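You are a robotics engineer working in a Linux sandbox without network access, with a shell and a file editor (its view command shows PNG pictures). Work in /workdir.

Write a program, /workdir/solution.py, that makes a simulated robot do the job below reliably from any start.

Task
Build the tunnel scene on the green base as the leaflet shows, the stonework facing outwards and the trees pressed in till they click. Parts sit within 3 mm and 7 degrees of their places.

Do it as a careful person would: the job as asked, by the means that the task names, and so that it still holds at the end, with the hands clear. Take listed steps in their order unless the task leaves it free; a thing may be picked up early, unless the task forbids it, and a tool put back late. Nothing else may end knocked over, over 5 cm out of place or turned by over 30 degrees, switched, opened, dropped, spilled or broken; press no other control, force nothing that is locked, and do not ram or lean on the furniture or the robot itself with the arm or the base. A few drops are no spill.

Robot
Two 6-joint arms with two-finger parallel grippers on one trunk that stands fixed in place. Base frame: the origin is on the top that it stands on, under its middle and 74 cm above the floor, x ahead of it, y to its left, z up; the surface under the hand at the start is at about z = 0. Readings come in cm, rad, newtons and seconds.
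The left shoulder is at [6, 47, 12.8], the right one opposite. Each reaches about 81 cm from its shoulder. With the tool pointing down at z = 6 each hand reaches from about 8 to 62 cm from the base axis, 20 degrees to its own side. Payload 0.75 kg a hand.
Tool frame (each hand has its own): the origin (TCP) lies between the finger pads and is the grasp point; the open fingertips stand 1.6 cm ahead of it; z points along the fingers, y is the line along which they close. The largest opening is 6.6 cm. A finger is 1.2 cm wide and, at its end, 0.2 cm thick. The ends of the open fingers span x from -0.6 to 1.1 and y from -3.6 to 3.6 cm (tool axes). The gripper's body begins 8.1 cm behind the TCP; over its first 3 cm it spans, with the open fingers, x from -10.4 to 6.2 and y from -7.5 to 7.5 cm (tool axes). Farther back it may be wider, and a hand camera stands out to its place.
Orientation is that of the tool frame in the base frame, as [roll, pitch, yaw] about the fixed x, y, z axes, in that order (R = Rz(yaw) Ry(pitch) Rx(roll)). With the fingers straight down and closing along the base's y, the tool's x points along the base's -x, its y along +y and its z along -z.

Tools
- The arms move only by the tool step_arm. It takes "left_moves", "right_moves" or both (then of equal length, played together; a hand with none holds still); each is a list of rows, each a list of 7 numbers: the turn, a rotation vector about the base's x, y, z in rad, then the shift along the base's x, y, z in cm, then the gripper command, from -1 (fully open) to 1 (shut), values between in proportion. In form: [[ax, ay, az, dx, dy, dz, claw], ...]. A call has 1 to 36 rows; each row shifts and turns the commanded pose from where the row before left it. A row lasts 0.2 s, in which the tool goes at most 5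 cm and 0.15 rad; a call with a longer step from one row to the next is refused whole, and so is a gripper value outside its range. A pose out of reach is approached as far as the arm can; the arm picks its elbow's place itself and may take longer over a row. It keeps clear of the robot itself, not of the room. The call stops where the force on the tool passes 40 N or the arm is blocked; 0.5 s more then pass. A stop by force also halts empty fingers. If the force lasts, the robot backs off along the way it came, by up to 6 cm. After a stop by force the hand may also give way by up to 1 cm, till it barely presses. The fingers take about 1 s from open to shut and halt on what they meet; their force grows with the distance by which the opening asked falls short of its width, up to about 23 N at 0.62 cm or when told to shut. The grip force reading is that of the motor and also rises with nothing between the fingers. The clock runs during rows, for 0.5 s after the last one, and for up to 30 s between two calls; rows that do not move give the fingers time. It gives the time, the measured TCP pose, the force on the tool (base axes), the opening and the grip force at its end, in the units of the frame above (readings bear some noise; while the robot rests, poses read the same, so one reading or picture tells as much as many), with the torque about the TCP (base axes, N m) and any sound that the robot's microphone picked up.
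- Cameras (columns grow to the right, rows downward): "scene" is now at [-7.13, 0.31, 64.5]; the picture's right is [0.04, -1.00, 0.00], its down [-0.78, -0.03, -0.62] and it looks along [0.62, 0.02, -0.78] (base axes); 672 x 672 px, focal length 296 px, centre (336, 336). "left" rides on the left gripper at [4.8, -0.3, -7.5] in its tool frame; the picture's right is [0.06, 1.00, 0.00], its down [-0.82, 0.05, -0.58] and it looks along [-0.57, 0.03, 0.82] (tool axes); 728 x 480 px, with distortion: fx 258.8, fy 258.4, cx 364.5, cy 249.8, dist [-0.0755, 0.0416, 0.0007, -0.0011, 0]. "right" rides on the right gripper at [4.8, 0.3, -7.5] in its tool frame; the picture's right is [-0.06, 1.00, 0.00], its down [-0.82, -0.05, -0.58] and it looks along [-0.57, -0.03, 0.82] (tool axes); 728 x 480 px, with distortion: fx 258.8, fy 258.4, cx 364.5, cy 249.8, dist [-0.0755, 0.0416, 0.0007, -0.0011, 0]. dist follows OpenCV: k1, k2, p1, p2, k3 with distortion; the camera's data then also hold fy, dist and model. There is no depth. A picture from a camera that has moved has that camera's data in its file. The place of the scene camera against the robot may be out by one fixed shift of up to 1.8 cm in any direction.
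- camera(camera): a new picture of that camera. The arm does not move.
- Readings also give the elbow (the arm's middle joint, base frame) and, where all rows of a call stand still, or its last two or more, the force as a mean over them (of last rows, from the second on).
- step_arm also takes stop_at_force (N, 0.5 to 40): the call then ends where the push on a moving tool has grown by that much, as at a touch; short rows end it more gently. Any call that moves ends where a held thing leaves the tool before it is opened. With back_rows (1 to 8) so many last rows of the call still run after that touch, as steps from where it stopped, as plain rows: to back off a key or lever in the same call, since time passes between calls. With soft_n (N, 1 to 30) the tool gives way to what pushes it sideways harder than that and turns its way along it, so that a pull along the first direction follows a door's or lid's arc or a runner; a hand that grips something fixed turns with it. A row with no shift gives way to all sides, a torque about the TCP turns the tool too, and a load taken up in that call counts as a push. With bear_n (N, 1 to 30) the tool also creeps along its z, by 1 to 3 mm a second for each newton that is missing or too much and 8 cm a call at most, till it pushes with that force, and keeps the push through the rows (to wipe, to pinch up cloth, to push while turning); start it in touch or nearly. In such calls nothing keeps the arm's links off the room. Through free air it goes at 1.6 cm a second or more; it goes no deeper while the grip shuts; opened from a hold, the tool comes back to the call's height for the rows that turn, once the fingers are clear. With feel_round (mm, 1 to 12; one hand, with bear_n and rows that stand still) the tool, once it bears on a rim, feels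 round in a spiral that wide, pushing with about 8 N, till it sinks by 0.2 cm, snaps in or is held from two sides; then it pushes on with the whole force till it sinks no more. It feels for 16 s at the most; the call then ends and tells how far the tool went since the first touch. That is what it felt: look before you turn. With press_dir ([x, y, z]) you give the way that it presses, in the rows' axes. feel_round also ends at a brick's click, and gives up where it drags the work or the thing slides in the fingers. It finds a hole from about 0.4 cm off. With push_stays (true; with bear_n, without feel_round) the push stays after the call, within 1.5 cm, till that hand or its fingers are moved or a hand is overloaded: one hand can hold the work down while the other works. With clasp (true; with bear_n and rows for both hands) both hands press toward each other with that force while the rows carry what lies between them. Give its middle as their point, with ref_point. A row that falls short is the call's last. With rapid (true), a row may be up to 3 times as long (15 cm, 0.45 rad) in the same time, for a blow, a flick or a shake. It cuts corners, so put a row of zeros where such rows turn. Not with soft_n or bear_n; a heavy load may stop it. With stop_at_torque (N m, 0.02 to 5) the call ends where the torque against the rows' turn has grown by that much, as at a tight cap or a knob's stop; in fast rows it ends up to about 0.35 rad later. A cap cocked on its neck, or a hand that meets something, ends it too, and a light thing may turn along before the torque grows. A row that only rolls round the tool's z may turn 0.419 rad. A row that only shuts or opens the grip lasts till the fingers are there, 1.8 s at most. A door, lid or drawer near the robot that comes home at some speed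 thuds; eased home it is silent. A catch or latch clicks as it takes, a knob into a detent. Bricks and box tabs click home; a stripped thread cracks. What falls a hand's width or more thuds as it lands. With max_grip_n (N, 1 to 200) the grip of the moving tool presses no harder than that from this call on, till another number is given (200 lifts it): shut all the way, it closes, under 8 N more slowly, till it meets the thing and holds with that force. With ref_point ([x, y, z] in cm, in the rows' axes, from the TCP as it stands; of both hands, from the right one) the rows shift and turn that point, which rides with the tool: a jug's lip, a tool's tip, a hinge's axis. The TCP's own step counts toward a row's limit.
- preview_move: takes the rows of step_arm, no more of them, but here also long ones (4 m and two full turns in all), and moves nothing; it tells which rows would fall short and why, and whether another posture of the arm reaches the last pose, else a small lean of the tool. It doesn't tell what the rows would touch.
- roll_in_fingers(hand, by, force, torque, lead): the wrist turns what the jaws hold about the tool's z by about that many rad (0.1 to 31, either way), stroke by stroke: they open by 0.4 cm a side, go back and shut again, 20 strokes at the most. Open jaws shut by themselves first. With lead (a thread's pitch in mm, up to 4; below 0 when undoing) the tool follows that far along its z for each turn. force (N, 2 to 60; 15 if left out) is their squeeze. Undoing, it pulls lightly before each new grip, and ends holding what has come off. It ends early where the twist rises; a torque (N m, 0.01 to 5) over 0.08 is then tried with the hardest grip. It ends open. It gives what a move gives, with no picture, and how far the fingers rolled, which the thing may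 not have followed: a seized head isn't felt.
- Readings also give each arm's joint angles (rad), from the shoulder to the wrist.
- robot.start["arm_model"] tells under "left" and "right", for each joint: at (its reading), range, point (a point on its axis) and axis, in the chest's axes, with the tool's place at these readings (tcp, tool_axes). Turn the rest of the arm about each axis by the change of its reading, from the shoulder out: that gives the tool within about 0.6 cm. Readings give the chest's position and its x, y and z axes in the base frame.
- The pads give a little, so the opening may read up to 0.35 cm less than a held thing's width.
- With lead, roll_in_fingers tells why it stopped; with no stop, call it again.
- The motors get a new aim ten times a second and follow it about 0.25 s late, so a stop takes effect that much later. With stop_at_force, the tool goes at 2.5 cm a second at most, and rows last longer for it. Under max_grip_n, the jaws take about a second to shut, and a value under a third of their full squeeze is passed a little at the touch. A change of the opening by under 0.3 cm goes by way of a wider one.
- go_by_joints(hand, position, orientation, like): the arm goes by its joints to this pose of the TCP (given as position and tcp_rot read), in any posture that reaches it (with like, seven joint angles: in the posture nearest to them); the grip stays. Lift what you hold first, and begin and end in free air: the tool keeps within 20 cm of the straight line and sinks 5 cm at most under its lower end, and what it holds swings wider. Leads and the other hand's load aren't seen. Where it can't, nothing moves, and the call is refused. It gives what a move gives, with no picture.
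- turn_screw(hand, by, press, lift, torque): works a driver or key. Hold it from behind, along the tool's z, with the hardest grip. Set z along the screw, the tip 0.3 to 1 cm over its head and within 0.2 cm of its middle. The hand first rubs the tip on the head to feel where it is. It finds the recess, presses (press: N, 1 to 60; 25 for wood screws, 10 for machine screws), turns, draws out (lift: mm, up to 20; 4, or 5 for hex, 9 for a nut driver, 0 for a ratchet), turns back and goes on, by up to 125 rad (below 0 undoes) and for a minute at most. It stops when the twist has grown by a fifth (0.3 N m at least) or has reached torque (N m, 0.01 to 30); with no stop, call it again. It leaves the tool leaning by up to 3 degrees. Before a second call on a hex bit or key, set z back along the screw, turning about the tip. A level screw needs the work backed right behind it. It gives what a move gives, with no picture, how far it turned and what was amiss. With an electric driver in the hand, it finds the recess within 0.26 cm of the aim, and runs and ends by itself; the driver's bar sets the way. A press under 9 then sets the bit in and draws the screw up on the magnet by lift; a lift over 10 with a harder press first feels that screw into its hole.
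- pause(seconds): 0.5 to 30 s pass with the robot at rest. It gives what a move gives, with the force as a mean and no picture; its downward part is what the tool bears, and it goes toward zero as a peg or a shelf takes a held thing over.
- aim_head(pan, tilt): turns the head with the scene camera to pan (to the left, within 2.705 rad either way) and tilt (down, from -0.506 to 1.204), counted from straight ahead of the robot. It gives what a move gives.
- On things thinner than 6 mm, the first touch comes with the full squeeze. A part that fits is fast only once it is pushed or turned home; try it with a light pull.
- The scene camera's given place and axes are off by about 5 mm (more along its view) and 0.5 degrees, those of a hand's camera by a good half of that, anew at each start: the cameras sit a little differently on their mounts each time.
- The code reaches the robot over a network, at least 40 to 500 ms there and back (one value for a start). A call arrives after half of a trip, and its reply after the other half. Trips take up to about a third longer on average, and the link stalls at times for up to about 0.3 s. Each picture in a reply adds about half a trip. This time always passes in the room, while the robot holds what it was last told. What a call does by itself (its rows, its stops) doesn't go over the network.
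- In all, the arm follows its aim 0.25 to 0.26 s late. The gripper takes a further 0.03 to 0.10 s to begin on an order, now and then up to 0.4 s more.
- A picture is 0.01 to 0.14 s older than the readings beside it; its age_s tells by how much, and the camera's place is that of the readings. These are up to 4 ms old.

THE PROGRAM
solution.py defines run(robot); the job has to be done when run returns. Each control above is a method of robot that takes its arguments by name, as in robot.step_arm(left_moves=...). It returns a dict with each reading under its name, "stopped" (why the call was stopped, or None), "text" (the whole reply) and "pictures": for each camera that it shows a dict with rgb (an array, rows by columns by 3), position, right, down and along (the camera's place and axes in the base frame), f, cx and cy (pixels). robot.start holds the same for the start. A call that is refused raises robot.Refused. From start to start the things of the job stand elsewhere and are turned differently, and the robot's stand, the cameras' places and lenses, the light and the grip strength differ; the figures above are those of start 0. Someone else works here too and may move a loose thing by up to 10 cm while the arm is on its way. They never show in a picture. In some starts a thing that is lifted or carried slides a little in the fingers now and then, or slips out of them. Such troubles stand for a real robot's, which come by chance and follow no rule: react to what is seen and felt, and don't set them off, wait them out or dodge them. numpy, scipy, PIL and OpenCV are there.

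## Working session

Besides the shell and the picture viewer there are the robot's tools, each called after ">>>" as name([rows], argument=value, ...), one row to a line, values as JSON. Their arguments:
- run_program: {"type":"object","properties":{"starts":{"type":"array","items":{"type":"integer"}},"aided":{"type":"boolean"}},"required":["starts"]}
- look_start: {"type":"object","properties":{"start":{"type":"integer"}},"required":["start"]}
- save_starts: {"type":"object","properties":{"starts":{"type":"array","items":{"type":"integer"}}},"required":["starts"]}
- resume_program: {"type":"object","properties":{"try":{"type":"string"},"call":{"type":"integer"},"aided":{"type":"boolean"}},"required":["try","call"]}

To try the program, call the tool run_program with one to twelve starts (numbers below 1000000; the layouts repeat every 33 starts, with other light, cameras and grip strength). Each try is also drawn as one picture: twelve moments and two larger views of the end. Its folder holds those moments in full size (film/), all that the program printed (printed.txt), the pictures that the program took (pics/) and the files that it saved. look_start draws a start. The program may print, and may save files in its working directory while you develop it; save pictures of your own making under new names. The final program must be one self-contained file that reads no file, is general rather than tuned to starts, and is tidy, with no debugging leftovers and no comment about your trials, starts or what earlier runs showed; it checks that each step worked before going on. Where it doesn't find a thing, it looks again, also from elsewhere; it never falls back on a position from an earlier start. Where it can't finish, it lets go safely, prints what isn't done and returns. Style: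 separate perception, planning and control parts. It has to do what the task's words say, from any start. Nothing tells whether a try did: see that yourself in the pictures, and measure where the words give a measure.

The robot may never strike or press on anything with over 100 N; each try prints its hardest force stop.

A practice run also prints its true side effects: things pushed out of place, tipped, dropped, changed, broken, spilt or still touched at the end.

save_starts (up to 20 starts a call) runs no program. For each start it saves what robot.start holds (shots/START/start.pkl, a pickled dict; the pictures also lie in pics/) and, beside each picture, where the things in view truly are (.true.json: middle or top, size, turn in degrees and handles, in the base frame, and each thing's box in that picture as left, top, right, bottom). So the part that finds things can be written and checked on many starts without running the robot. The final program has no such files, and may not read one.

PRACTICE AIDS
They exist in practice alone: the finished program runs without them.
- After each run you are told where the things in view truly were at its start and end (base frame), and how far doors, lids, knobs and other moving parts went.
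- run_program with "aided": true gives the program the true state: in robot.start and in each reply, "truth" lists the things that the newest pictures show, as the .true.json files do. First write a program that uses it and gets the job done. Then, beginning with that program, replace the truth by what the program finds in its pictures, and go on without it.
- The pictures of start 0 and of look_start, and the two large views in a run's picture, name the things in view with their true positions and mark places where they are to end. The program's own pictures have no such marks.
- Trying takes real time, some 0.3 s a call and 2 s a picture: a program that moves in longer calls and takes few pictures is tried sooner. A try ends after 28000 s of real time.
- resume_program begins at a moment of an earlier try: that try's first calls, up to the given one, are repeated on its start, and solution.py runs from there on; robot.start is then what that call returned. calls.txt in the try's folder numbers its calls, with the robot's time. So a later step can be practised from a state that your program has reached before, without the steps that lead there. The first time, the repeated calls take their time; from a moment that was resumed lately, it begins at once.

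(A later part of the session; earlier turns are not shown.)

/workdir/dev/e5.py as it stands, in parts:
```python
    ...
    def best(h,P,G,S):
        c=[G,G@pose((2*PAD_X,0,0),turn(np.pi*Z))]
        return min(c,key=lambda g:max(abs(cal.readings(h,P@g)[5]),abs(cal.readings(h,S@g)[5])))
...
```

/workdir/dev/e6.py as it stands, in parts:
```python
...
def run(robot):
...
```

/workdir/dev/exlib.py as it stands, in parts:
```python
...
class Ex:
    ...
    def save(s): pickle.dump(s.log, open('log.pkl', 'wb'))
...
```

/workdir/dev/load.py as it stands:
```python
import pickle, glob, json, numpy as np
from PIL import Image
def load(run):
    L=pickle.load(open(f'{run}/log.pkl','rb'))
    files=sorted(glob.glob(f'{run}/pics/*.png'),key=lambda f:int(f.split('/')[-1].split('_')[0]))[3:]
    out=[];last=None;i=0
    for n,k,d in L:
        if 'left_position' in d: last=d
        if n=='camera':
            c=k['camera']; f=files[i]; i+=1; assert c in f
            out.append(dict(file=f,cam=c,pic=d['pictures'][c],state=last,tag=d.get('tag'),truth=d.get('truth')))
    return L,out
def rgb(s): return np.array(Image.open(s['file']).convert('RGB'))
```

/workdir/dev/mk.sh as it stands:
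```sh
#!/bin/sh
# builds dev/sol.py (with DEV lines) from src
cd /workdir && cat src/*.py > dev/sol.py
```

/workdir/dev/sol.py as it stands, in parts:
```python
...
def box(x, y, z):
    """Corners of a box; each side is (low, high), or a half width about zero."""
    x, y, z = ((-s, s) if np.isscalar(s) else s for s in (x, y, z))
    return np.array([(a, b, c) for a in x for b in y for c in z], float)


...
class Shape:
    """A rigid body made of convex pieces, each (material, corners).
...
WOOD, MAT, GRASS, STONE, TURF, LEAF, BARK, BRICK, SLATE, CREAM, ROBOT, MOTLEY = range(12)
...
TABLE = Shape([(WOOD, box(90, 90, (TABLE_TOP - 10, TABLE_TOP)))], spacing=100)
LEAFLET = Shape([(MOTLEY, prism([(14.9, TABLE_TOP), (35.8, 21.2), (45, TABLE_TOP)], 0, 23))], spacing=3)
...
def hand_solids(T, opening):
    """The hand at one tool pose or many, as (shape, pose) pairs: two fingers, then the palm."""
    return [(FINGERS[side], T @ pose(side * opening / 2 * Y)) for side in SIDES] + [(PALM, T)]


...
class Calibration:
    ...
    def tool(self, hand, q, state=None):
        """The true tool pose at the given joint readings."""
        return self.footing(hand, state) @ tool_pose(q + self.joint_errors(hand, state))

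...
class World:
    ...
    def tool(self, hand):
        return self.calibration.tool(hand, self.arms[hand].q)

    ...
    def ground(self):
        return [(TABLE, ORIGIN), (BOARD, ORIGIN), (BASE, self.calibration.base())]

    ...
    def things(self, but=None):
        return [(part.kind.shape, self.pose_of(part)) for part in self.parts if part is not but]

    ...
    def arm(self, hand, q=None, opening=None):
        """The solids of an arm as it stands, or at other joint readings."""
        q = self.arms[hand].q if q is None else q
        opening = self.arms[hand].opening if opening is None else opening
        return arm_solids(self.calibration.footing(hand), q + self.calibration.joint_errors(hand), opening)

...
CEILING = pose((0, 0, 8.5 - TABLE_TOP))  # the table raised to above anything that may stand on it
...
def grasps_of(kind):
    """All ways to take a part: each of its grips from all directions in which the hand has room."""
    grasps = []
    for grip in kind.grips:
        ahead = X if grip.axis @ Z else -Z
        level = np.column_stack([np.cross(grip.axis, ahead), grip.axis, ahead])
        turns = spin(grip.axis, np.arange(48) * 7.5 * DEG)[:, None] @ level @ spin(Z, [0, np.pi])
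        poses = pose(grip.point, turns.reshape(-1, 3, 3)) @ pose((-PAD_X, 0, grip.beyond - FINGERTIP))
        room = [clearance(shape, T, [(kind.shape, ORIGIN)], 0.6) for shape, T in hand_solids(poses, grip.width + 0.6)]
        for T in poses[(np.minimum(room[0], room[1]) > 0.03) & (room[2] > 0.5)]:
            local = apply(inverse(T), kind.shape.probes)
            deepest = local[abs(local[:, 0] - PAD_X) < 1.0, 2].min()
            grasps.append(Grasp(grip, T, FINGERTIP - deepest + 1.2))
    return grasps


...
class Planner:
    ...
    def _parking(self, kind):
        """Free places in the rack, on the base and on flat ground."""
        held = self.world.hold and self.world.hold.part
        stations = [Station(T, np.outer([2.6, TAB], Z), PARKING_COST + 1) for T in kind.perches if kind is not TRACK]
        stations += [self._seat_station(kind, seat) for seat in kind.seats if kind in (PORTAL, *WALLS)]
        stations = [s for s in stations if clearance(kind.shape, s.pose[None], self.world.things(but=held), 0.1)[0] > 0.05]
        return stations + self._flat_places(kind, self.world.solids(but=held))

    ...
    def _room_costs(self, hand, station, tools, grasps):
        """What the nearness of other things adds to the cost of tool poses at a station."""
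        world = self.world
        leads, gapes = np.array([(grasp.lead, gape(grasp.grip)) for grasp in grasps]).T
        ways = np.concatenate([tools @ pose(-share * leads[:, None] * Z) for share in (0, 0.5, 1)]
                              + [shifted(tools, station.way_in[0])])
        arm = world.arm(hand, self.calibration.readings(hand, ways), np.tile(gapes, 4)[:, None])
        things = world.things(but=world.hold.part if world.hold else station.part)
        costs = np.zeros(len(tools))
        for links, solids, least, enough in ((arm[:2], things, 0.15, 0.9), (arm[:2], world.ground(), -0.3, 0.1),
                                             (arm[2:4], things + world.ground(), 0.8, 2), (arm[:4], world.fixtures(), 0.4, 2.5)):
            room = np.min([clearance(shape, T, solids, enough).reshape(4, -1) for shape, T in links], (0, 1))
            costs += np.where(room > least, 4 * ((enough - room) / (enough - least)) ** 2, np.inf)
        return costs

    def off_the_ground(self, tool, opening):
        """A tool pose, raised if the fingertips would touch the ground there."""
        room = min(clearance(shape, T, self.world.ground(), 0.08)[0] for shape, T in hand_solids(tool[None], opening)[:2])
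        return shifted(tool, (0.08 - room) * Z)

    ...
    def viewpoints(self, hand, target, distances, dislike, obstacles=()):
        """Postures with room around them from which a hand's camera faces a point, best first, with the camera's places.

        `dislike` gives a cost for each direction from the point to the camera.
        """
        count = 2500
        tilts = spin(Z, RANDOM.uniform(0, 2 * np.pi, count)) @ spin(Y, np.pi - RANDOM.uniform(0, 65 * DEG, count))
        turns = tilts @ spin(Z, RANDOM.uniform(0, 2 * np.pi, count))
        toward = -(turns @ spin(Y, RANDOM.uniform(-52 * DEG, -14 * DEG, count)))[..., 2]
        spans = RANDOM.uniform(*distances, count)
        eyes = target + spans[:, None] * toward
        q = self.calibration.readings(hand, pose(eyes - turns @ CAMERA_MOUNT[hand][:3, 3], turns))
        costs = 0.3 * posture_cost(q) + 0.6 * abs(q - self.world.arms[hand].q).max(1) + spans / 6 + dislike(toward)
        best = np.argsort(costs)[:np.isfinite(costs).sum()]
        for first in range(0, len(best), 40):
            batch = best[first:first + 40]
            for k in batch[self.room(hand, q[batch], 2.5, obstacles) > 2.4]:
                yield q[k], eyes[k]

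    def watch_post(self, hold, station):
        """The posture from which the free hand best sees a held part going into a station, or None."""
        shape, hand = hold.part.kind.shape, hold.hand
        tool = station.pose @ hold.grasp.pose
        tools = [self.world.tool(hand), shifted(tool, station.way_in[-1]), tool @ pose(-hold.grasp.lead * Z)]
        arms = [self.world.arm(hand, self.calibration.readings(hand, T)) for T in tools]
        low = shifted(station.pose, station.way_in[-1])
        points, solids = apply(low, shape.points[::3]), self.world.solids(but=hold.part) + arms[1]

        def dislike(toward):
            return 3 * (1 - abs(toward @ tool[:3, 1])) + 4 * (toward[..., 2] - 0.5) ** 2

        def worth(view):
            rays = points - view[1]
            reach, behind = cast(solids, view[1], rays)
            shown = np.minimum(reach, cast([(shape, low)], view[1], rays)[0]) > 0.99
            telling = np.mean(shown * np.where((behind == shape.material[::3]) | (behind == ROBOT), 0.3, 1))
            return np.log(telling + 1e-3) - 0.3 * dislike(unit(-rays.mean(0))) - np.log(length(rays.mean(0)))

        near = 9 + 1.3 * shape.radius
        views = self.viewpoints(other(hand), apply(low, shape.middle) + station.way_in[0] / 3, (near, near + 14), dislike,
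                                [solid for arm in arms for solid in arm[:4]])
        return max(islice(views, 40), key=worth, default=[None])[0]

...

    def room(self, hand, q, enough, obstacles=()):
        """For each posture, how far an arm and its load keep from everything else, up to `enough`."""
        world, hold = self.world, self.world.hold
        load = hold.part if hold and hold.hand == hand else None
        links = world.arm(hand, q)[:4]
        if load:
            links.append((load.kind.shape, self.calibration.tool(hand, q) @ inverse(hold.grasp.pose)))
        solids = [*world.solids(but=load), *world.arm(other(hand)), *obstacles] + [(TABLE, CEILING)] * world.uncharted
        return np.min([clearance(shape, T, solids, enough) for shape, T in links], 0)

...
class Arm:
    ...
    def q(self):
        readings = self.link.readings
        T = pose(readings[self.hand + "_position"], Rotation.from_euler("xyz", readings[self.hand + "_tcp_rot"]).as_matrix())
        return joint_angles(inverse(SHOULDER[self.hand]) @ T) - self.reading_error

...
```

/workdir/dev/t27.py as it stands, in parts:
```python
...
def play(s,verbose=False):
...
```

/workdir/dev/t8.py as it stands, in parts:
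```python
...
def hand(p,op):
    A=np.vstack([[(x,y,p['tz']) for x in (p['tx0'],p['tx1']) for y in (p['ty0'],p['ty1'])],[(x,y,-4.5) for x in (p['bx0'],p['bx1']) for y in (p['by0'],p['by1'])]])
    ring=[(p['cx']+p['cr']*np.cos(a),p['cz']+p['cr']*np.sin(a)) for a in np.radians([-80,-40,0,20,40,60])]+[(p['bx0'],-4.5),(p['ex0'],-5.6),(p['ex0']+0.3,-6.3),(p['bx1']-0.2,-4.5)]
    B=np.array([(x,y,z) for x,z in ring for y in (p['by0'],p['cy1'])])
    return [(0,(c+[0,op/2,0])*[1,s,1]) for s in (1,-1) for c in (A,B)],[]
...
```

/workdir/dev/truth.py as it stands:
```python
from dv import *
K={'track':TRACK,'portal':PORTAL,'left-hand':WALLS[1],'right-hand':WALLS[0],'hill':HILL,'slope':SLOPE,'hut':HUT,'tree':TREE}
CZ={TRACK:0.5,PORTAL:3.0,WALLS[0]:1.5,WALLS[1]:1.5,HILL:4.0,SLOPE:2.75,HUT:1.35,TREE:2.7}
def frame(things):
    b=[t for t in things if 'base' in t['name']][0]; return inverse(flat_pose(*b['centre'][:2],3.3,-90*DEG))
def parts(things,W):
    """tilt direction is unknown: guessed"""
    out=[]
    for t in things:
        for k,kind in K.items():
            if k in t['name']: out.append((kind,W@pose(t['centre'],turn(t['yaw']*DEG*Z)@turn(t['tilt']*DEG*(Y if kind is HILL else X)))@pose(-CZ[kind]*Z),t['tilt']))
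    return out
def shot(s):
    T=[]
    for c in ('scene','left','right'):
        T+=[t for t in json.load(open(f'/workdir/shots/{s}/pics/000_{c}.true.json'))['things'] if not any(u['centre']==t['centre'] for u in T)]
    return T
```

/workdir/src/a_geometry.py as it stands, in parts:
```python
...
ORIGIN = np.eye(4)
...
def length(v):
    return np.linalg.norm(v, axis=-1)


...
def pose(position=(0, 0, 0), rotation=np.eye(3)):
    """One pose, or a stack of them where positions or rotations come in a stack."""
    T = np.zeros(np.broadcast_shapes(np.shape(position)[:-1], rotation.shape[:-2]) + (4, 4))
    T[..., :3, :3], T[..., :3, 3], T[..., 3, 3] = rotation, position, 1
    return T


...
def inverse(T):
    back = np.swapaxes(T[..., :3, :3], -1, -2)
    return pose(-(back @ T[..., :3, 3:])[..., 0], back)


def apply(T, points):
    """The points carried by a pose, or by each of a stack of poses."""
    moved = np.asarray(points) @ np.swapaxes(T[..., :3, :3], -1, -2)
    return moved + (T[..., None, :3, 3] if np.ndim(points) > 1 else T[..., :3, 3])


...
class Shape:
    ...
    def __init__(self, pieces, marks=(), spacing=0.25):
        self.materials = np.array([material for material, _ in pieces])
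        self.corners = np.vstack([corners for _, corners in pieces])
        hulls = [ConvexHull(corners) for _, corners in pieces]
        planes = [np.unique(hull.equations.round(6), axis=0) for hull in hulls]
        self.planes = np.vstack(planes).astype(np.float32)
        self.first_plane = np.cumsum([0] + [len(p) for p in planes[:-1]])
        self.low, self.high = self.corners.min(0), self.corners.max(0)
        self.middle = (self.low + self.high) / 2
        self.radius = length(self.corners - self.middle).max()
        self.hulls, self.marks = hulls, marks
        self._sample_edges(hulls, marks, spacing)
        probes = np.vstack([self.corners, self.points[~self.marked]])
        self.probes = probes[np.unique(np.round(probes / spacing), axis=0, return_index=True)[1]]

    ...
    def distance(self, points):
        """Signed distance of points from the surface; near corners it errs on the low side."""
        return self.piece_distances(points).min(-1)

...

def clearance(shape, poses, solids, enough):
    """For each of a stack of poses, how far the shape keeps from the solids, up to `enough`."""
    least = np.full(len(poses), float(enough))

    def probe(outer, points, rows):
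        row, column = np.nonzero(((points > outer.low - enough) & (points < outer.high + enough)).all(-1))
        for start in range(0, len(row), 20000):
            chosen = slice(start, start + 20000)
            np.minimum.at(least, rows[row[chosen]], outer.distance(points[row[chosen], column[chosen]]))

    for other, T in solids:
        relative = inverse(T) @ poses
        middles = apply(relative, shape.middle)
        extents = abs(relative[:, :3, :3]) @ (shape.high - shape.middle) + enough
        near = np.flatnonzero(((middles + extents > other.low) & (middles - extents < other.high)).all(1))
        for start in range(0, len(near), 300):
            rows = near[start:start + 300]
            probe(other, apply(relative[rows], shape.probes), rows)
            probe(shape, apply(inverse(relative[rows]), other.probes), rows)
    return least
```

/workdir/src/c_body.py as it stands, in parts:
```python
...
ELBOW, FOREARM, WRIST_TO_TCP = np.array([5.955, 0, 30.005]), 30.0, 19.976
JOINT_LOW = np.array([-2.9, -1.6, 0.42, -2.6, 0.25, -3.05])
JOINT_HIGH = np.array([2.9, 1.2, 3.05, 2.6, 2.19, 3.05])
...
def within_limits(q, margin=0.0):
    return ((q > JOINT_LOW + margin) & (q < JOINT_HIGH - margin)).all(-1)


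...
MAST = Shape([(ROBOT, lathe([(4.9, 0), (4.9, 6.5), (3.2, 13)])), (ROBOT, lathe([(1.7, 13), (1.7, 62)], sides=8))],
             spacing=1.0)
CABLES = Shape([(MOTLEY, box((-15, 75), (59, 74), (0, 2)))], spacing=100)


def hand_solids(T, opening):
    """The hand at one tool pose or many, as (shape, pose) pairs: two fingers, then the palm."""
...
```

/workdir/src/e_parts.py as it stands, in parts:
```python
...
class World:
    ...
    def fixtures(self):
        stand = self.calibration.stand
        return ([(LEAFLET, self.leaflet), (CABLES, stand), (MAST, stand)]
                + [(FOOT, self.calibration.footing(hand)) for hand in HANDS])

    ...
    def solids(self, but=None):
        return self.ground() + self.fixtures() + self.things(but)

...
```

```bash
cd /workdir && ls runs && python - <<'E'
import pickle,glob,numpy as np
seen=set()
for r in sorted(glob.glob('runs/*/log.pkl')):
    L=pickle.load(open(r,'rb'))
    for i,(n,k,d) in enumerate(L):
        if d.get('heard') or d.get('stopped'):
            print(r,i,repr(d.get('heard')),repr(d.get('stopped')),[ (h,d.get(h+'_contact_force'),d.get(h+'_opening')) for h in ('left','right') if h+'_moves' in k])
            key=(str(d.get('heard')),str(d.get('stopped'))[:20])
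            if key not in seen: seen.add(key); print('    TEXT',d['text'][:260].replace('\n',' | '))
print(L[0][2].keys())
E
cat dev/t26.py
```

```text
003_start4
004_start4
005_start23
005_start7
005_start9
006_start1
006_start18
006_start21
006_start28
007_start13
007_start2
007_start22
008_start100
008_start101
009_start0
009_start1
runs/007_start13/log.pkl 372 'thud' None [('right', [8.2, 25.8, 20.7], 2.97)]
    TEXT t: 599.2 | left_position: [19.71, 19.44, 13.06] | left_tcp_rot: [-3.101, 0.613, 1.623] | left_contact_force: [1.0, -0.1, -0.4] | left_mean force: [0.66, -0.05, -0.72] | left_moment: [0.0, -0.02, -0.02] | left_opening: 6.6 | left_grasp_force: 0.1 | left_joint angles: [0.857, -
runs/007_start13/log.pkl 380 None 'stopped in row 7 (right hand): the force on the tool passed its limit at 40 N (the readings are from after the stop); the commanded pose is now the measured one' [('right', [0.0, 3.6, -0.3], 6.57)]
    TEXT t: 610.3 | left_position: [25.32, 39.64, 26.06] | left_tcp_rot: [-3.12, -0.017, -3.122] | left_contact_force: [-1.7, 0.3, -1.8] | left_moment: [-0.09, -0.11, 0.01] | left_opening: 6.6 | left_grasp_force: 0.1 | left_joint angles: [0.339, -0.49, 0.0, 1.929, 0.026, 1.712, 0.36
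runs/007_start13/log.pkl 407 'snap' None [('left', [-1.3, 2.2, -3.6], 2.43)]
    TEXT t: 651.9 | left_position: [36.64, 15.75, 7.57] | left_tcp_rot: [-3.11, 0.014, 1.604] | left_contact_force: [-1.3, 2.2, -3.6] | left_moment: [-0.19, -0.11, -0.01] | left_opening: 2.43 | left_grasp_force: 20.9 | left_joint angles: [0.78, 0.361, 0.0, 1.592, 0.035, 1.201, -0.77
runs/007_start2/log.pkl 463 'snap' None [('left', [2.1, -3.0, 1.8], 2.44)]
runs/007_start22/log.pkl 292 None 'stopped in row 3 (right hand): the arm was blocked (upper arm on something outside); the commanded pose is now the measured one' [('right', [0.1, 1.6, -0.2], 5.72)]
    TEXT t: 504.9 | left_position: [27.24, 19.46, 12.97] | left_tcp_rot: [3.107, 0.583, 1.56] | left_contact_force: [-0.9, -1.3, 0.2] | left_moment: [0.04, -0.05, 0.11] | left_opening: 6.6 | left_grasp_force: 0.1 | left_joint angles: [0.677, -0.202, 0.0, 2.25, 0.62, 0.782, -1.272] | l
dict_keys(['stopped', 'text', 't', 'left_position', 'left_tcp_rot', 'left_contact_force', 'left_moment', 'left_opening', 'left_grasp_force', 'left_joint angles', 'left_elbow', 'right_position', 'right_tcp_rot', 'right_contact_force', 'right_moment', 'right_opening', 'right_grasp_force', 'right_joint angles', 'right_elbow', 'chest position', 'chest axes', 'head pan, tilt', 'truth', 'arm_model'])
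from dv import *
from load import *
np.set_printoptions(precision=2,suppress=True,linewidth=200)
K={'track':TRACK,'portal':PORTAL,'left-hand':WALLS[1],'right-hand':WALLS[0],'hill':HILL,'slope':SLOPE,'hut':HUT,'tree':TREE}
CZ={'track':0.5,'portal':3.0,'left-hand':1.5,'right-hand':1.5,'hill':4.0,'slope':2.75,'hut':1.35,'tree':2.7}
print({k:len(Skin(v.shape).points) for k,v in K.items()},{k:len(v.shape.probes) for k,v in K.items()},len(FINGERS[1].probes),len(PALM.probes))
def parts(d,W): return [(k,W@flat_pose(*t['centre'][:2],t['centre'][2]-CZ[k],t['yaw']*DEG),t['tilt']) for t in d['truth'] for k in K if k in t['name']]
ims=[]
for run in ('runs/007_start2','runs/007_start22','runs/007_start13'):
    L,S=load(run); cams=[d for n,k,d in L if n=='camera']
    b=[t for t in L[0][2]['truth'] if 'base' in t['name']][0]; W=inverse(flat_pose(*b['centre'][:2],3.3,-90*DEG)); white={}
    def pic(i):
        s,d=S[i],cams[i]; p=Picture(s['cam'],{**s['pic'],'rgb':rgb(s)}); p.pose=d['cal'][0]
        p.robot_solids=[x for h in HANDS for x in hand_solids(d['cal'][1][h],s['state'][h+'_opening']) if x[0] is not PALM or h!=s['cam']]
        if s['cam'] not in white:
            def tt(P): P=P.reshape(-1,3); P=P[p.sees(P,[(BASE,ORIGIN),(BOARD,ORIGIN)])]; return p.tints(p.sample(p.project(P)[None]))[0]+p.white
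            g=grid(np.arange(-14,14.),np.array([-10,-4,4,10.]),0.); white[s['cam']]=np.float32([*np.median(tt(grid(np.arange(-16,32.),np.arange(-18,-11.),-2.2)),0)[:2],np.percentile(tt(g)[:,2],60)+.4])
        p.white=white[s['cam']]; return p
    for i,s in enumerate(S):
        if s['tag']=='cal' and s['cam'] not in white: pic(i)
        if not s['tag'] or s['tag'][1]!='hover': continue
        k=s['tag'][0]; h=s['cam']; tool=cams[i]['cal'][1][h]; P=parts(cams[i+1],W); P+=[x for x in parts(cams[i],W) if all(length(x[1][:3,3]-y[1][:3,3])>.3 for y in P)]
        if s['state'][h+'_opening']<.2 or not [x for x in P if x[0]==k]: continue
        me=min([x for x in P if x[0]==k],key=lambda x:length(x[1][:3,3]-tool[:3,3]))
        solids=[(TABLE,ORIGIN),(BOARD,ORIGIN),(BASE,ORIGIN),(LEAFLET,ORIGIN)]+[(K[x[0]].shape,x[1]) for x in P if x is not me]
        ps=[pic(i),pic(i+1)]; pad=tool@pose((PAD_X,0,1.3)); t0=time.time()
        E0=pad@nudged(ORIGIN,RANDOM.normal(size=6)*[.2,0,.4,0,.15,0])@inverse(pad)@me[1]
        V=views_of(K[k].shape,E0,ps,solids); g=follow_held(K[k],V,E0,pad)
        c=apply(g.pose,CZ[k]*Z)-apply(me[1],CZ[k]*Z)
        print('%-10s'%k,c,'yaw %.1f tilt %.1f/%d  agr %.2f sup %.2f spill %.2f pat %.2f ext %d  %.2fs'%(gap(g.pose,me[1])[5]/DEG,np.arccos(g.pose[2,2])/DEG,me[2],g.agreement,g.support,g.spill,g.pattern,g.extent,time.time()-t0))
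        if len(ims)<24: ims+=[show(p,[(K[k].shape,g.pose)],apply(g.pose,K[k].shape.middle),K[k].shape.radius*1.3,220,solids=solids) for p in ps]
Image.fromarray(np.vstack([np.hstack(ims[i:i+6]) for i in range(0,24,6)])).save('v/a.png')
```

```bash
cd /workdir && python - <<'E'
import pickle,glob,numpy as np
L=pickle.load(open('runs/007_start22/log.pkl','rb'))
for i in range(280,295):
    n,k,d=L[i]
    if n=='step_arm': print(i,list(k),len(list(k.values())[0]),d['right_position'],d['right_joint angles'],d['right_elbow'],d['right_opening'],d['right_contact_force'],d['stopped'])
print(L[292][2]['text'][-700:])
print([t for t in L[0][2]['truth'] if 'hill' in t['name'] or 'base' in t['name']])
L=pickle.load(open('runs/007_start13/log.pkl','rb'))
for i in range(402,410):
    n,k,d=L[i]
    if n=='step_arm': print(i,list(k),d['left_position'],d['left_contact_force'],d['heard'])
E
```

```text
280 ['right_moves'] 4 [-1.59, -14.26, 9.59] [1.81, 0.038, 0.0, 1.981, -0.021, 1.148, -0.74] [4.29, -40.09, 42.62] 6.6 [0.8, -1.2, 0.4] None
281 ['right_moves'] 4 [-1.66, -14.3, 9.59] [1.812, 0.038, 0.0, 1.981, -0.019, 1.15, -0.74] [4.29, -40.09, 42.62] 6.6 [1.5, -2.7, -1.0] None
282 ['right_moves'] 2 [-1.63, -14.33, 9.6] [1.812, 0.038, 0.0, 1.981, -0.021, 1.152, -0.74] [4.29, -40.09, 42.62] 5.72 [0.9, -3.2, 0.7] None
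284 ['right_moves'] 6 [-1.63, -14.25, 12.49] [1.812, 0.005, 0.0, 1.918, -0.021, 1.251, -0.74] [4.49, -41.1, 42.81] 5.72 [0.2, -0.4, -0.4] None
286 ['right_moves'] 15 [0.94, -9.51, 23.18] [1.717, 0.087, 0.0, 1.452, -0.024, 1.637, -0.916] [4.8, -38.61, 42.19] 5.72 [0.6, -6.6, -4.8] None
287 ['left_moves'] 18 [0.95, -9.38, 23.25] [1.717, 0.091, 0.0, 1.445, -0.024, 1.641, -0.92] [4.71, -38.4, 42.1] 5.72 [0.3, -7.2, -4.3] None
288 ['right_moves'] 30 [-2.48, -9.89, 24.4] [1.803, 0.103, 0.0, 1.391, -0.014, 1.689, -0.763] [3.9, -38.29, 41.99] 5.72 [1.3, -5.7, -2.5] None
289 ['right_moves'] 35 [2.82, -23.76, 24.42] [1.742, -0.358, 0.0, 1.885, -0.042, 1.695, -0.836] [6.81, -51.89, 42.99] 5.72 [0.3, 3.2, -0.2] None
290 ['right_moves'] 36 [12.02, -33.81, 19.66] [1.328, -0.677, 0.0, 2.265, -0.134, 1.634, -1.22] [2.6, -60.7, 39.9] 5.72 [-0.8, 4.1, 2.3] None
291 ['right_moves'] 7 [15.86, -37.07, 18.21] [1.021, -0.723, 0.0, 2.339, -0.162, 1.576, -1.576] [-1.99, -60.12, 39.2] 5.72 [2.5, 0.6, 0.0] None
292 ['right_moves'] 36 [14.35, -37.77, 18.45] [1.084, -0.766, 0.0, 2.351, -0.154, 1.628, -1.438] [-1.68, -61.62, 38.6] 5.72 [0.1, 1.6, -0.2] stopped in row 3 (right hand): the arm was blocked (upper arm on something outside); the commanded pose is now the measured one
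293 ['right_moves'] 2 [14.35, -37.73, 18.46] [1.082, -0.766, 0.0, 2.351, -0.152, 1.627, -1.442] [-1.68, -61.6, 38.5] 6.6 [-0.7, 0.3, -2.4] None
294 ['left_moves'] 18 [14.36, -37.73, 18.48] [1.082, -0.766, 0.0, 2.349, -0.154, 1.627, -1.442] [-1.81, -61.59, 38.49] 6.6 [-0.9, 0.6, -1.6] None
ght_tcp_rot: [3.091, -0.161, -0.62]
right_contact_force: [0.1, 1.6, -0.2]
right_moment: [-0.05, 0.06, -0.09]
right_opening: 5.72
right_grasp_force: 29.5
right_joint angles: [1.084, -0.766, 0.0, 2.351, -0.154, 1.628, -1.438]
right_elbow: [-1.68, -61.62, 38.6]
right joints allow a turn about the tool's z of: [4.363, -1.571]
the right upper arm leant on something, up to 104 N
chest position: [0.02, -0.01, 12.81]
chest axes: [[1.0, 0.0, 0.0], [0.0, 1.0, 0.0], [0.0, 0.0, 1.0]]
head pan, tilt: [0.129, 1.152]
hardest press of base, trunk or arm so far: 95 N
stops so far: 1
stopped in row 3 (right hand): the arm was blocked (upper arm on something outside); the commanded pose is now the measured one
[{'name': 'scenic base', 'centre': [29.1, 4.5, 2.2], 'size': [30.2, 22.0, 2.2], 'yaw': -90.0, 'tilt': 0, 'foot_top_z': [1.1, 3.3]}, {'name': 'hollow hill', 'centre': [3.8, -17.8, 4.8], 'size': [5.8, 9.6, 9.6], 'yaw': -123.0, 'tilt': 0, 'foot_top_z': [0.0, 9.6]}]Traceback (most recent call last):
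  File "<stdin>", line 11, in <module>
KeyError: 'heard'
```

```bash
cd /workdir && ls runs/007_start22 runs/007_start22/film && python - <<'E'
from PIL import Image
import glob
f=sorted(glob.glob('runs/007_start22/film/*'))
ims=[Image.open('shots/22/pics/000_scene.png').convert('RGB')]+[Image.open(x).convert('RGB') for x in f[8:9]]
W=sum(int(i.width*600/i.height) for i in ims); o=Image.new('RGB',(W,600)); x=0
for i in ims: j=i.resize((int(i.width*600/i.height),600)); o.paste(j,(x,0)); x+=j.width
o.save('v/a.png')
E
```

```text
runs/007_start22:
calls.txt
film
film.png
log.pkl
pics
printed.txt
solution.py

runs/007_start22/film:
00_0s.png
01_83s.png
02_153s.png
03_233s.png
04_354s.png
05_445s.png
06_516s.png
07_609s.png
08_676s.png
09_752s.png
10_799s.png
11_841s.png
```

View /workdir/v/a.png

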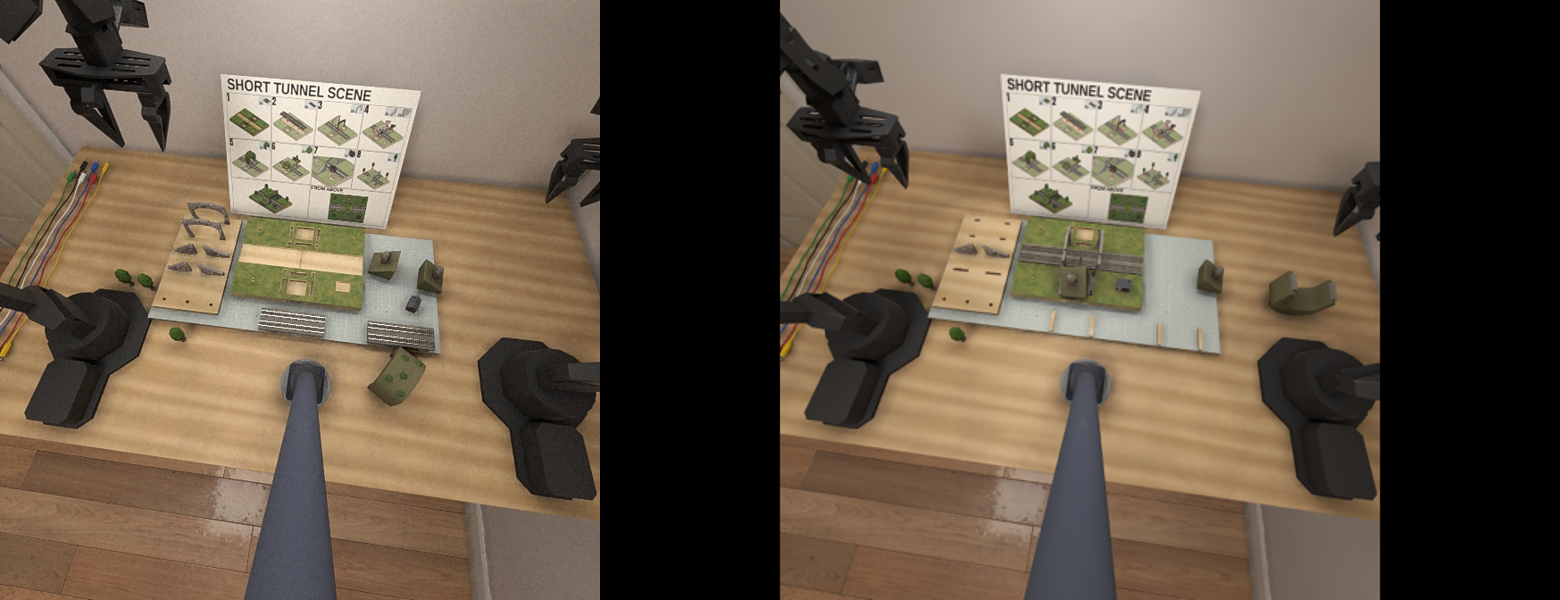

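```bash
cd /workdir
python - <<'E'
import re
def sub(f,a,b,n=1):
    s=open(f).read(); assert s.count(a)>=1,(f,a); open(f,'w').write(s.replace(a,b))
sub('src/c_body.py','''    return ((q > JOINT_LOW + margin) & (q < JOINT_HIGH - margin)).all(-1)''',
'''    """Whether the joints are within their ranges, and the upper arm doesn't lean out over the table's side."""
    leaning_out = -np.sin(q[..., 1] - margin) * abs(np.sin(q[..., 0]))
    return ((q > JOINT_LOW + margin) & (q < JOINT_HIGH - margin)).all(-1) & (leaning_out < 0.47)''')
sub('src/c_body.py','JOINT_LOW = np.array([-2.9, -1.6,','JOINT_LOW = np.array([-2.9, -0.9,')
sub('src/c_body.py','''CABLES = Shape([(MOTLEY, box((-15, 75), (59, 74), (0, 2)))], spacing=100)
''','''CABLES = Shape([(MOTLEY, box((-15, 75), (59, 74), (0, 2)))], spacing=100)
OFF_THE_TABLE = [Shape([(MOTLEY, box(x, y, (0, 60)))], spacing=100)
                 for x, y in (((-15, 80), (-80, -68)), ((-15, 80), (68, 80)), ((70, 80), 80))]
''')
sub('src/e_parts.py','''        return ([(LEAFLET, self.leaflet), (CABLES, stand), (MAST, stand)]
''','''        return ([(LEAFLET, self.leaflet)] + [(shape, stand) for shape in (MAST, CABLES, *OFF_THE_TABLE)]
''')
E
cat > dev/ed.py <<'E'
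def sub(f,a,b):
    f='/workdir/src/'+[x for x in __import__('os').listdir('/workdir/src') if x.startswith(f)][0]
    s=open(f).read(); assert s.count(a)==1,(f,s.count(a),a); open(f,'w').write(s.replace(a,b))
E
dev/mk.sh; cd dev; python - <<'E'
import cProfile,pstats
from t27 import *
cProfile.run('play(2)','/tmp/p'); pstats.Stats('/tmp/p').sort_stats('cumtime').print_stats(16)
E
```

```text
2 [29.  4.] 15 26s(1,23) hill0 5.9 r0(29,29); slope0 6.7 r0(0,0)+l0(7,7); NOROUTE3:slope
Wed Dec 23 03:01:10 2026    /tmp/p

         6636341 function calls (6636331 primitive calls) in 26.477 seconds

   Ordered by: cumulative time
   List reduced from 297 to 16 due to restriction <16>

   ncalls  tottime  percall  cumtime  percall filename:lineno(function)
        1    0.000    0.000   26.477   26.477 {built-in method builtins.exec}
        1    0.000    0.000   26.477   26.477 <string>:1(<module>)
        1    0.002    0.002   26.477   26.477 /workdir/dev/t27.py:4(play)
     2113    1.074    0.001   23.875    0.011 /workdir/dev/sol.py:228(clearance)
       16    0.001    0.000   23.206    1.450 /workdir/dev/sol.py:1494(watch_post)
       19    0.002    0.000   23.185    1.220 {built-in method builtins.max}
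      360    0.009    0.000   22.356    0.062 /workdir/dev/sol.py:1520(room)
      487    0.017    0.000   21.464    0.044 /workdir/dev/sol.py:1475(viewpoints)
    55846    3.434    0.000   17.902    0.000 /workdir/dev/sol.py:232(probe)
    42037    0.042    0.000    7.847    0.000 /workdir/dev/sol.py:183(distance)
    42037    1.331    0.000    6.064    0.000 /workdir/dev/sol.py:179(piece_distances)
   206625    5.590    0.000    5.590    0.000 {method 'reduce' of 'numpy.ufunc' objects}
    56029    4.764    0.000    4.764    0.000 {method 'reduceat' of 'numpy.ufunc' objects}
   137557    0.071    0.000    3.943    0.000 {method 'all' of 'numpy.ndarray' objects}
   122099    2.992    0.000    3.205    0.000 /workdir/dev/sol.py:67(apply)
```

```bash
cd /workdir/dev && python - <<'E'
from ed import sub
s=open('/workdir/src/a_geometry.py').read(); i=s.index('def clearance(')
s=s[:i]+'''def clearance(links, solids, enough, hopeless=-np.inf):
    """How far some (shape, stack of poses) pairs keep from the solids at each of their poses, up to `enough`.

    A distance that is known to be below `hopeless` isn't worked out any further.
    """
    least = np.full(len(links[0][1]), float(enough))

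    def boxes_meet(outer, inner, relative):
        extents = abs(relative[..., :3, :3]) @ inner.half + outer.half + enough
        return (abs(apply(relative, inner.middle) - outer.middle) < extents).all(-1)

    def probe(outer, inner, relative, rows):
        points = relative[:, :3, :3] @ inner.probes.T + relative[:, :3, 3:]
        row, column = np.nonzero((abs(points - outer.middle[:, None]) < outer.half[:, None] + enough).all(1))
        np.minimum.at(least, rows[row], outer.distance(points[row, :, column]))

    middles, radii = np.reshape([apply(T, other.middle) for other, T in solids], (-1, 3)), [o.radius for o, _ in solids]
    for shape, poses in links:
        close = length(apply(poses, shape.middle)[:, None] - middles) - radii < shape.radius + enough
        for k in np.flatnonzero(close.any(0)):
            other, T = solids[k]
            there, back = inverse(T) @ poses, inverse(poses) @ T
            near = np.flatnonzero((least > hopeless) & boxes_meet(other, shape, there) & boxes_meet(shape, other, back))
            for start in range(0, len(near), 40):
                rows = near[start:start + 40]
                probe(other, shape, there[rows], rows)
                probe(shape, other, back[rows], rows)
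    return least
'''
open('/workdir/src/a_geometry.py','w').write(s)
sub('a','''        self.low, self.high = self.corners.min(0), self.corners.max(0)
        self.middle = (self.low + self.high) / 2
''','''        self.middle, self.half = (self.corners.min(0) + self.corners.max(0)) / 2, np.ptp(self.corners, axis=0) / 2
''')
sub('f','''        room = [clearance(shape, T, [(kind.shape, ORIGIN)], 0.6) for shape, T in hand_solids(poses, grip.width + 0.6)]
        for T in poses[(np.minimum(room[0], room[1]) > 0.03) & (room[2] > 0.5)]:''',
'''        hand, part = hand_solids(poses, grip.width + 0.6), [(kind.shape, ORIGIN)]
        for T in poses[(clearance(hand[:2], part, 0.1, 0) > 0.03) & (clearance(hand[2:], part, 0.6, 0.5) > 0.5)]:''')
sub('f','''clearance(kind.shape, s.pose[None], self.world.things(but=held), 0.1)[0]''','''clearance([(kind.shape, s.pose[None])], self.world.things(but=held), 0.1)[0]''')
sub('f','''            room = np.min([clearance(shape, T, solids, enough).reshape(4, -1) for shape, T in links], (0, 1))''',
'''            room = clearance(links, solids, enough, least).reshape(4, -1).min(0)''')
sub('f','''        room = min(clearance(shape, T, self.world.ground(), 0.08)[0] for shape, T in hand_solids(tool[None], opening)[:2])''',
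'''        room = clearance(hand_solids(tool[None], opening)[:2], self.world.ground(), 0.08)[0]''')
sub('f','''self.room(hand, q[batch], 2.5, obstacles) > 2.4]''','''self.room(hand, q[batch], 2.5, 2.4, obstacles) > 2.4]''')
sub('f','''    def room(self, hand, q, enough, obstacles=()):''','''    def room(self, hand, q, enough, hopeless=-np.inf, obstacles=()):''')
sub('f','''        solids = [*world.solids(but=load), *world.arm(other(hand)), *obstacles] + [(TABLE, CEILING)] * world.uncharted
        return np.min([clearance(shape, T, solids, enough) for shape, T in links], 0)''',
'''        solids = [*obstacles, *world.arm(other(hand)), *world.solids(but=load)] + [(TABLE, CEILING)] * world.uncharted
        return clearance(links[::-1], solids, enough, hopeless)''')
sub('f','''        for first in range(0, len(best), 40):
            batch = best[first:first + 40]''','''        for first in range(0, len(best), 100):
            batch = best[first:first + 100]''')
sub('f','''[solid for arm in arms for solid in arm[:4]])''','''[solid for arm in arms for solid in arm[3::-1]])''')
E
grep -n "\.low\|\.high" /workdir/src/*.py; ./mk.sh; python - <<'E'
import cProfile,pstats
from t27 import *
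cProfile.run('play(2)','/tmp/p'); pstats.Stats('/tmp/p').sort_stats('cumtime').print_stats(12)
E
```

```text
2 [29.  4.] 15 6s(1,4) hill0 5.9 r0(29,29); slope0 6.7 r0(0,0)+l0(7,7); NOROUTE3:slope
Wed Dec 23 03:01:32 2026    /tmp/p

         3970622 function calls (3970612 primitive calls) in 6.002 seconds

   Ordered by: cumulative time
   List reduced from 298 to 12 due to restriction <12>

   ncalls  tottime  percall  cumtime  percall filename:lineno(function)
        1    0.000    0.000    6.003    6.003 {built-in method builtins.exec}
        1    0.000    0.000    6.003    6.003 <string>:1(<module>)
        1    0.002    0.002    6.003    6.003 /workdir/dev/t27.py:4(play)
       16    0.001    0.000    4.091    0.256 /workdir/dev/sol.py:1501(watch_post)
       19    0.001    0.000    4.070    0.214 {built-in method builtins.max}
      498    0.344    0.001    3.576    0.007 /workdir/dev/sol.py:227(clearance)
      212    0.003    0.000    2.956    0.014 /workdir/dev/sol.py:1527(room)
      490    0.011    0.000    2.368    0.005 /workdir/dev/sol.py:1482(viewpoints)
      474    0.013    0.000    1.702    0.004 /workdir/dev/sol.py:1513(worth)
      949    0.104    0.000    1.671    0.002 /workdir/dev/sol.py:217(cast)
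    14720    0.489    0.000    1.561    0.000 /workdir/dev/sol.py:195(cast)
    12352    0.525    0.000    1.429    0.000 /workdir/dev/sol.py:238(probe)
```

```bash
cd /workdir && python - <<'E'
import pickle,glob,numpy as np
for r,a,b in (('13',402,411),('2',457,467)):
  L=pickle.load(open(f'runs/007_start{r}/log.pkl','rb'))
  for i in range(a,b):
    n,k,d=L[i]
    if n=='step_arm': print(i,list(k),np.array(list(k.values())[0])[:,5].cumsum().round(2),d['left_position'],d['left_contact_force'],d.get('heard'))
    else: print(i,[ (t['centre'],t['tilt']) for t in d['truth'] if 'tree' in t['name']])
E
grep -n "DEV" src/*.py | cut -c1-110
```

```text
402 ['right_moves'] [  0.04   0.06   0.    -0.14  -0.37  -0.69  -1.11  -1.64  -2.28  -3.04
  -3.94  -4.99  -6.19 -10.86 -13.08 -13.08 -13.08 -12.15] [36.66, 15.82, 9.16] [1.0, -1.6, -0.7] None
403 ['left_moves'] [-0.74 -0.74 -0.74  0.  ] [36.57, 15.83, 8.87] [0.6, -0.1, -0.5] None
404 [([36.6, 16.0, 7.3], 1), ([2.4, 30.8, 1.3], 90), ([18.2, 40.6, 3.5], 0)]
405 [([36.6, 16.0, 7.3], 1), ([2.4, 30.8, 1.3], 90), ([18.2, 40.6, 3.5], 0)]
406 [([36.6, 16.0, 7.3], 1), ([2.4, 30.8, 1.3], 90), ([18.2, 40.6, 3.5], 0)]
407 ['left_moves'] [-1.   -1.47 -1.94 -2.17 -2.17 -2.17 -1.43] [36.64, 15.75, 7.57] [-1.3, 2.2, -3.6] snap
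408 [([36.7, 15.9, 6.0], 2), ([2.4, 30.8, 1.3], 90), ([18.2, 40.6, 3.5], 0)]
409 ['left_moves'] [-0.5 -0.5] [36.64, 15.76, 7.57] [1.2, -1.7, 8.6] None
410 ['left_moves'] [-0.5 -0.5] [36.64, 15.77, 7.56] [0.1, 1.7, 12.9] None
457 ['right_moves'] [ -0.2   -0.31  -0.48  -0.71  -1.    -1.37  -1.81  -2.33  -2.94  -3.63
  -4.43  -5.32  -6.34 -10.93 -13.15 -13.15 -13.15 -12.24] [37.27, 15.8, 8.75] [-1.1, 2.3, -0.7] None
458 ['left_moves'] [0.22 0.22 0.22 0.  ] [37.19, 15.82, 8.6] [5.0, -4.4, -0.6] None
459 ['left_moves'] [-0.13 -0.13 -0.13 -0.12] [36.9, 15.73, 8.59] [0.5, -0.8, -0.3] None
460 [([46.7, 31.7, 3.5], 0), ([36.6, 16.0, 7.2], 1), ([21.6, 12.5, 4.6], 90)]
461 [([46.7, 31.7, 3.5], 0), ([36.6, 16.0, 7.2], 1), ([21.6, 12.5, 4.6], 90)]
462 [([46.7, 31.7, 3.5], 0), ([36.6, 16.0, 7.2], 1), ([21.6, 12.5, 4.6], 90)]
463 ['left_moves'] [-0.99 -1.4  -1.8  -2.01 -2.01 -2.01 -1.26] [36.92, 15.79, 7.45] [2.1, -3.0, 1.8] snap
464 [([46.7, 31.7, 3.5], 0), ([36.6, 16.0, 6.0], 1), ([21.6, 12.5, 4.6], 90)]
465 ['left_moves'] [-0.5 -0.5] [36.89, 15.77, 7.45] [3.3, -4.2, 9.0] None
466 ['left_moves'] [-0.5 -0.5] [36.88, 15.75, 7.44] [-0.6, -1.0, 13.8] None
src/e_parts.py:117:            DEV_ROUGH.append((kind.name, facing, length(toward), roughness, len(points)))  
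src/e_parts.py:119:DEV_ROUGH = []  # DEV
src/e_parts.py:178:        DEV_SIGHT.extend((kind.name, "perch", s) for s in sightings)  # DEV
src/e_parts.py:194:    DEV_SIGHT.append((kind.name, "free", best))  # DEV
src/e_parts.py:196:DEV_SIGHT = []  # DEV
src/e_parts.py:222:    DEV_SIGHT.extend([(kind.name, "firm", firm), (kind.name, "moved", moved)])  # DEV
src/e_parts.py:376:        picture.base_fit = (doubt, fit.agreement, fit.extent)  # DEV
src/f_planning.py:183:        self.last_chain = (cost, [(HANDS[o // len(grasps)], stations[a].pose @ tools[cos
src/g_control.py:16:        self.log = [("start", {}, {k: v for k, v in robot.start.items() if k != "pictures"
src/g_control.py:20:        self.log.append(("step_arm", {hand + "_moves": rows}, dict(self.readings)))  # DEV
src/g_control.py:25:        self.log.append(("camera", {"camera": name}, {**reply, "pictures": {name: {k: v fo
src/g_control.py:95:        self.link.log[-1][2]["follow"] = (self.hand, path[0], wanted[-1], lean, self.q)  #
src/g_control.py:112:            self.link.log[-1][2].setdefault("trim", []).append((attempt, miss))  # DEV
```

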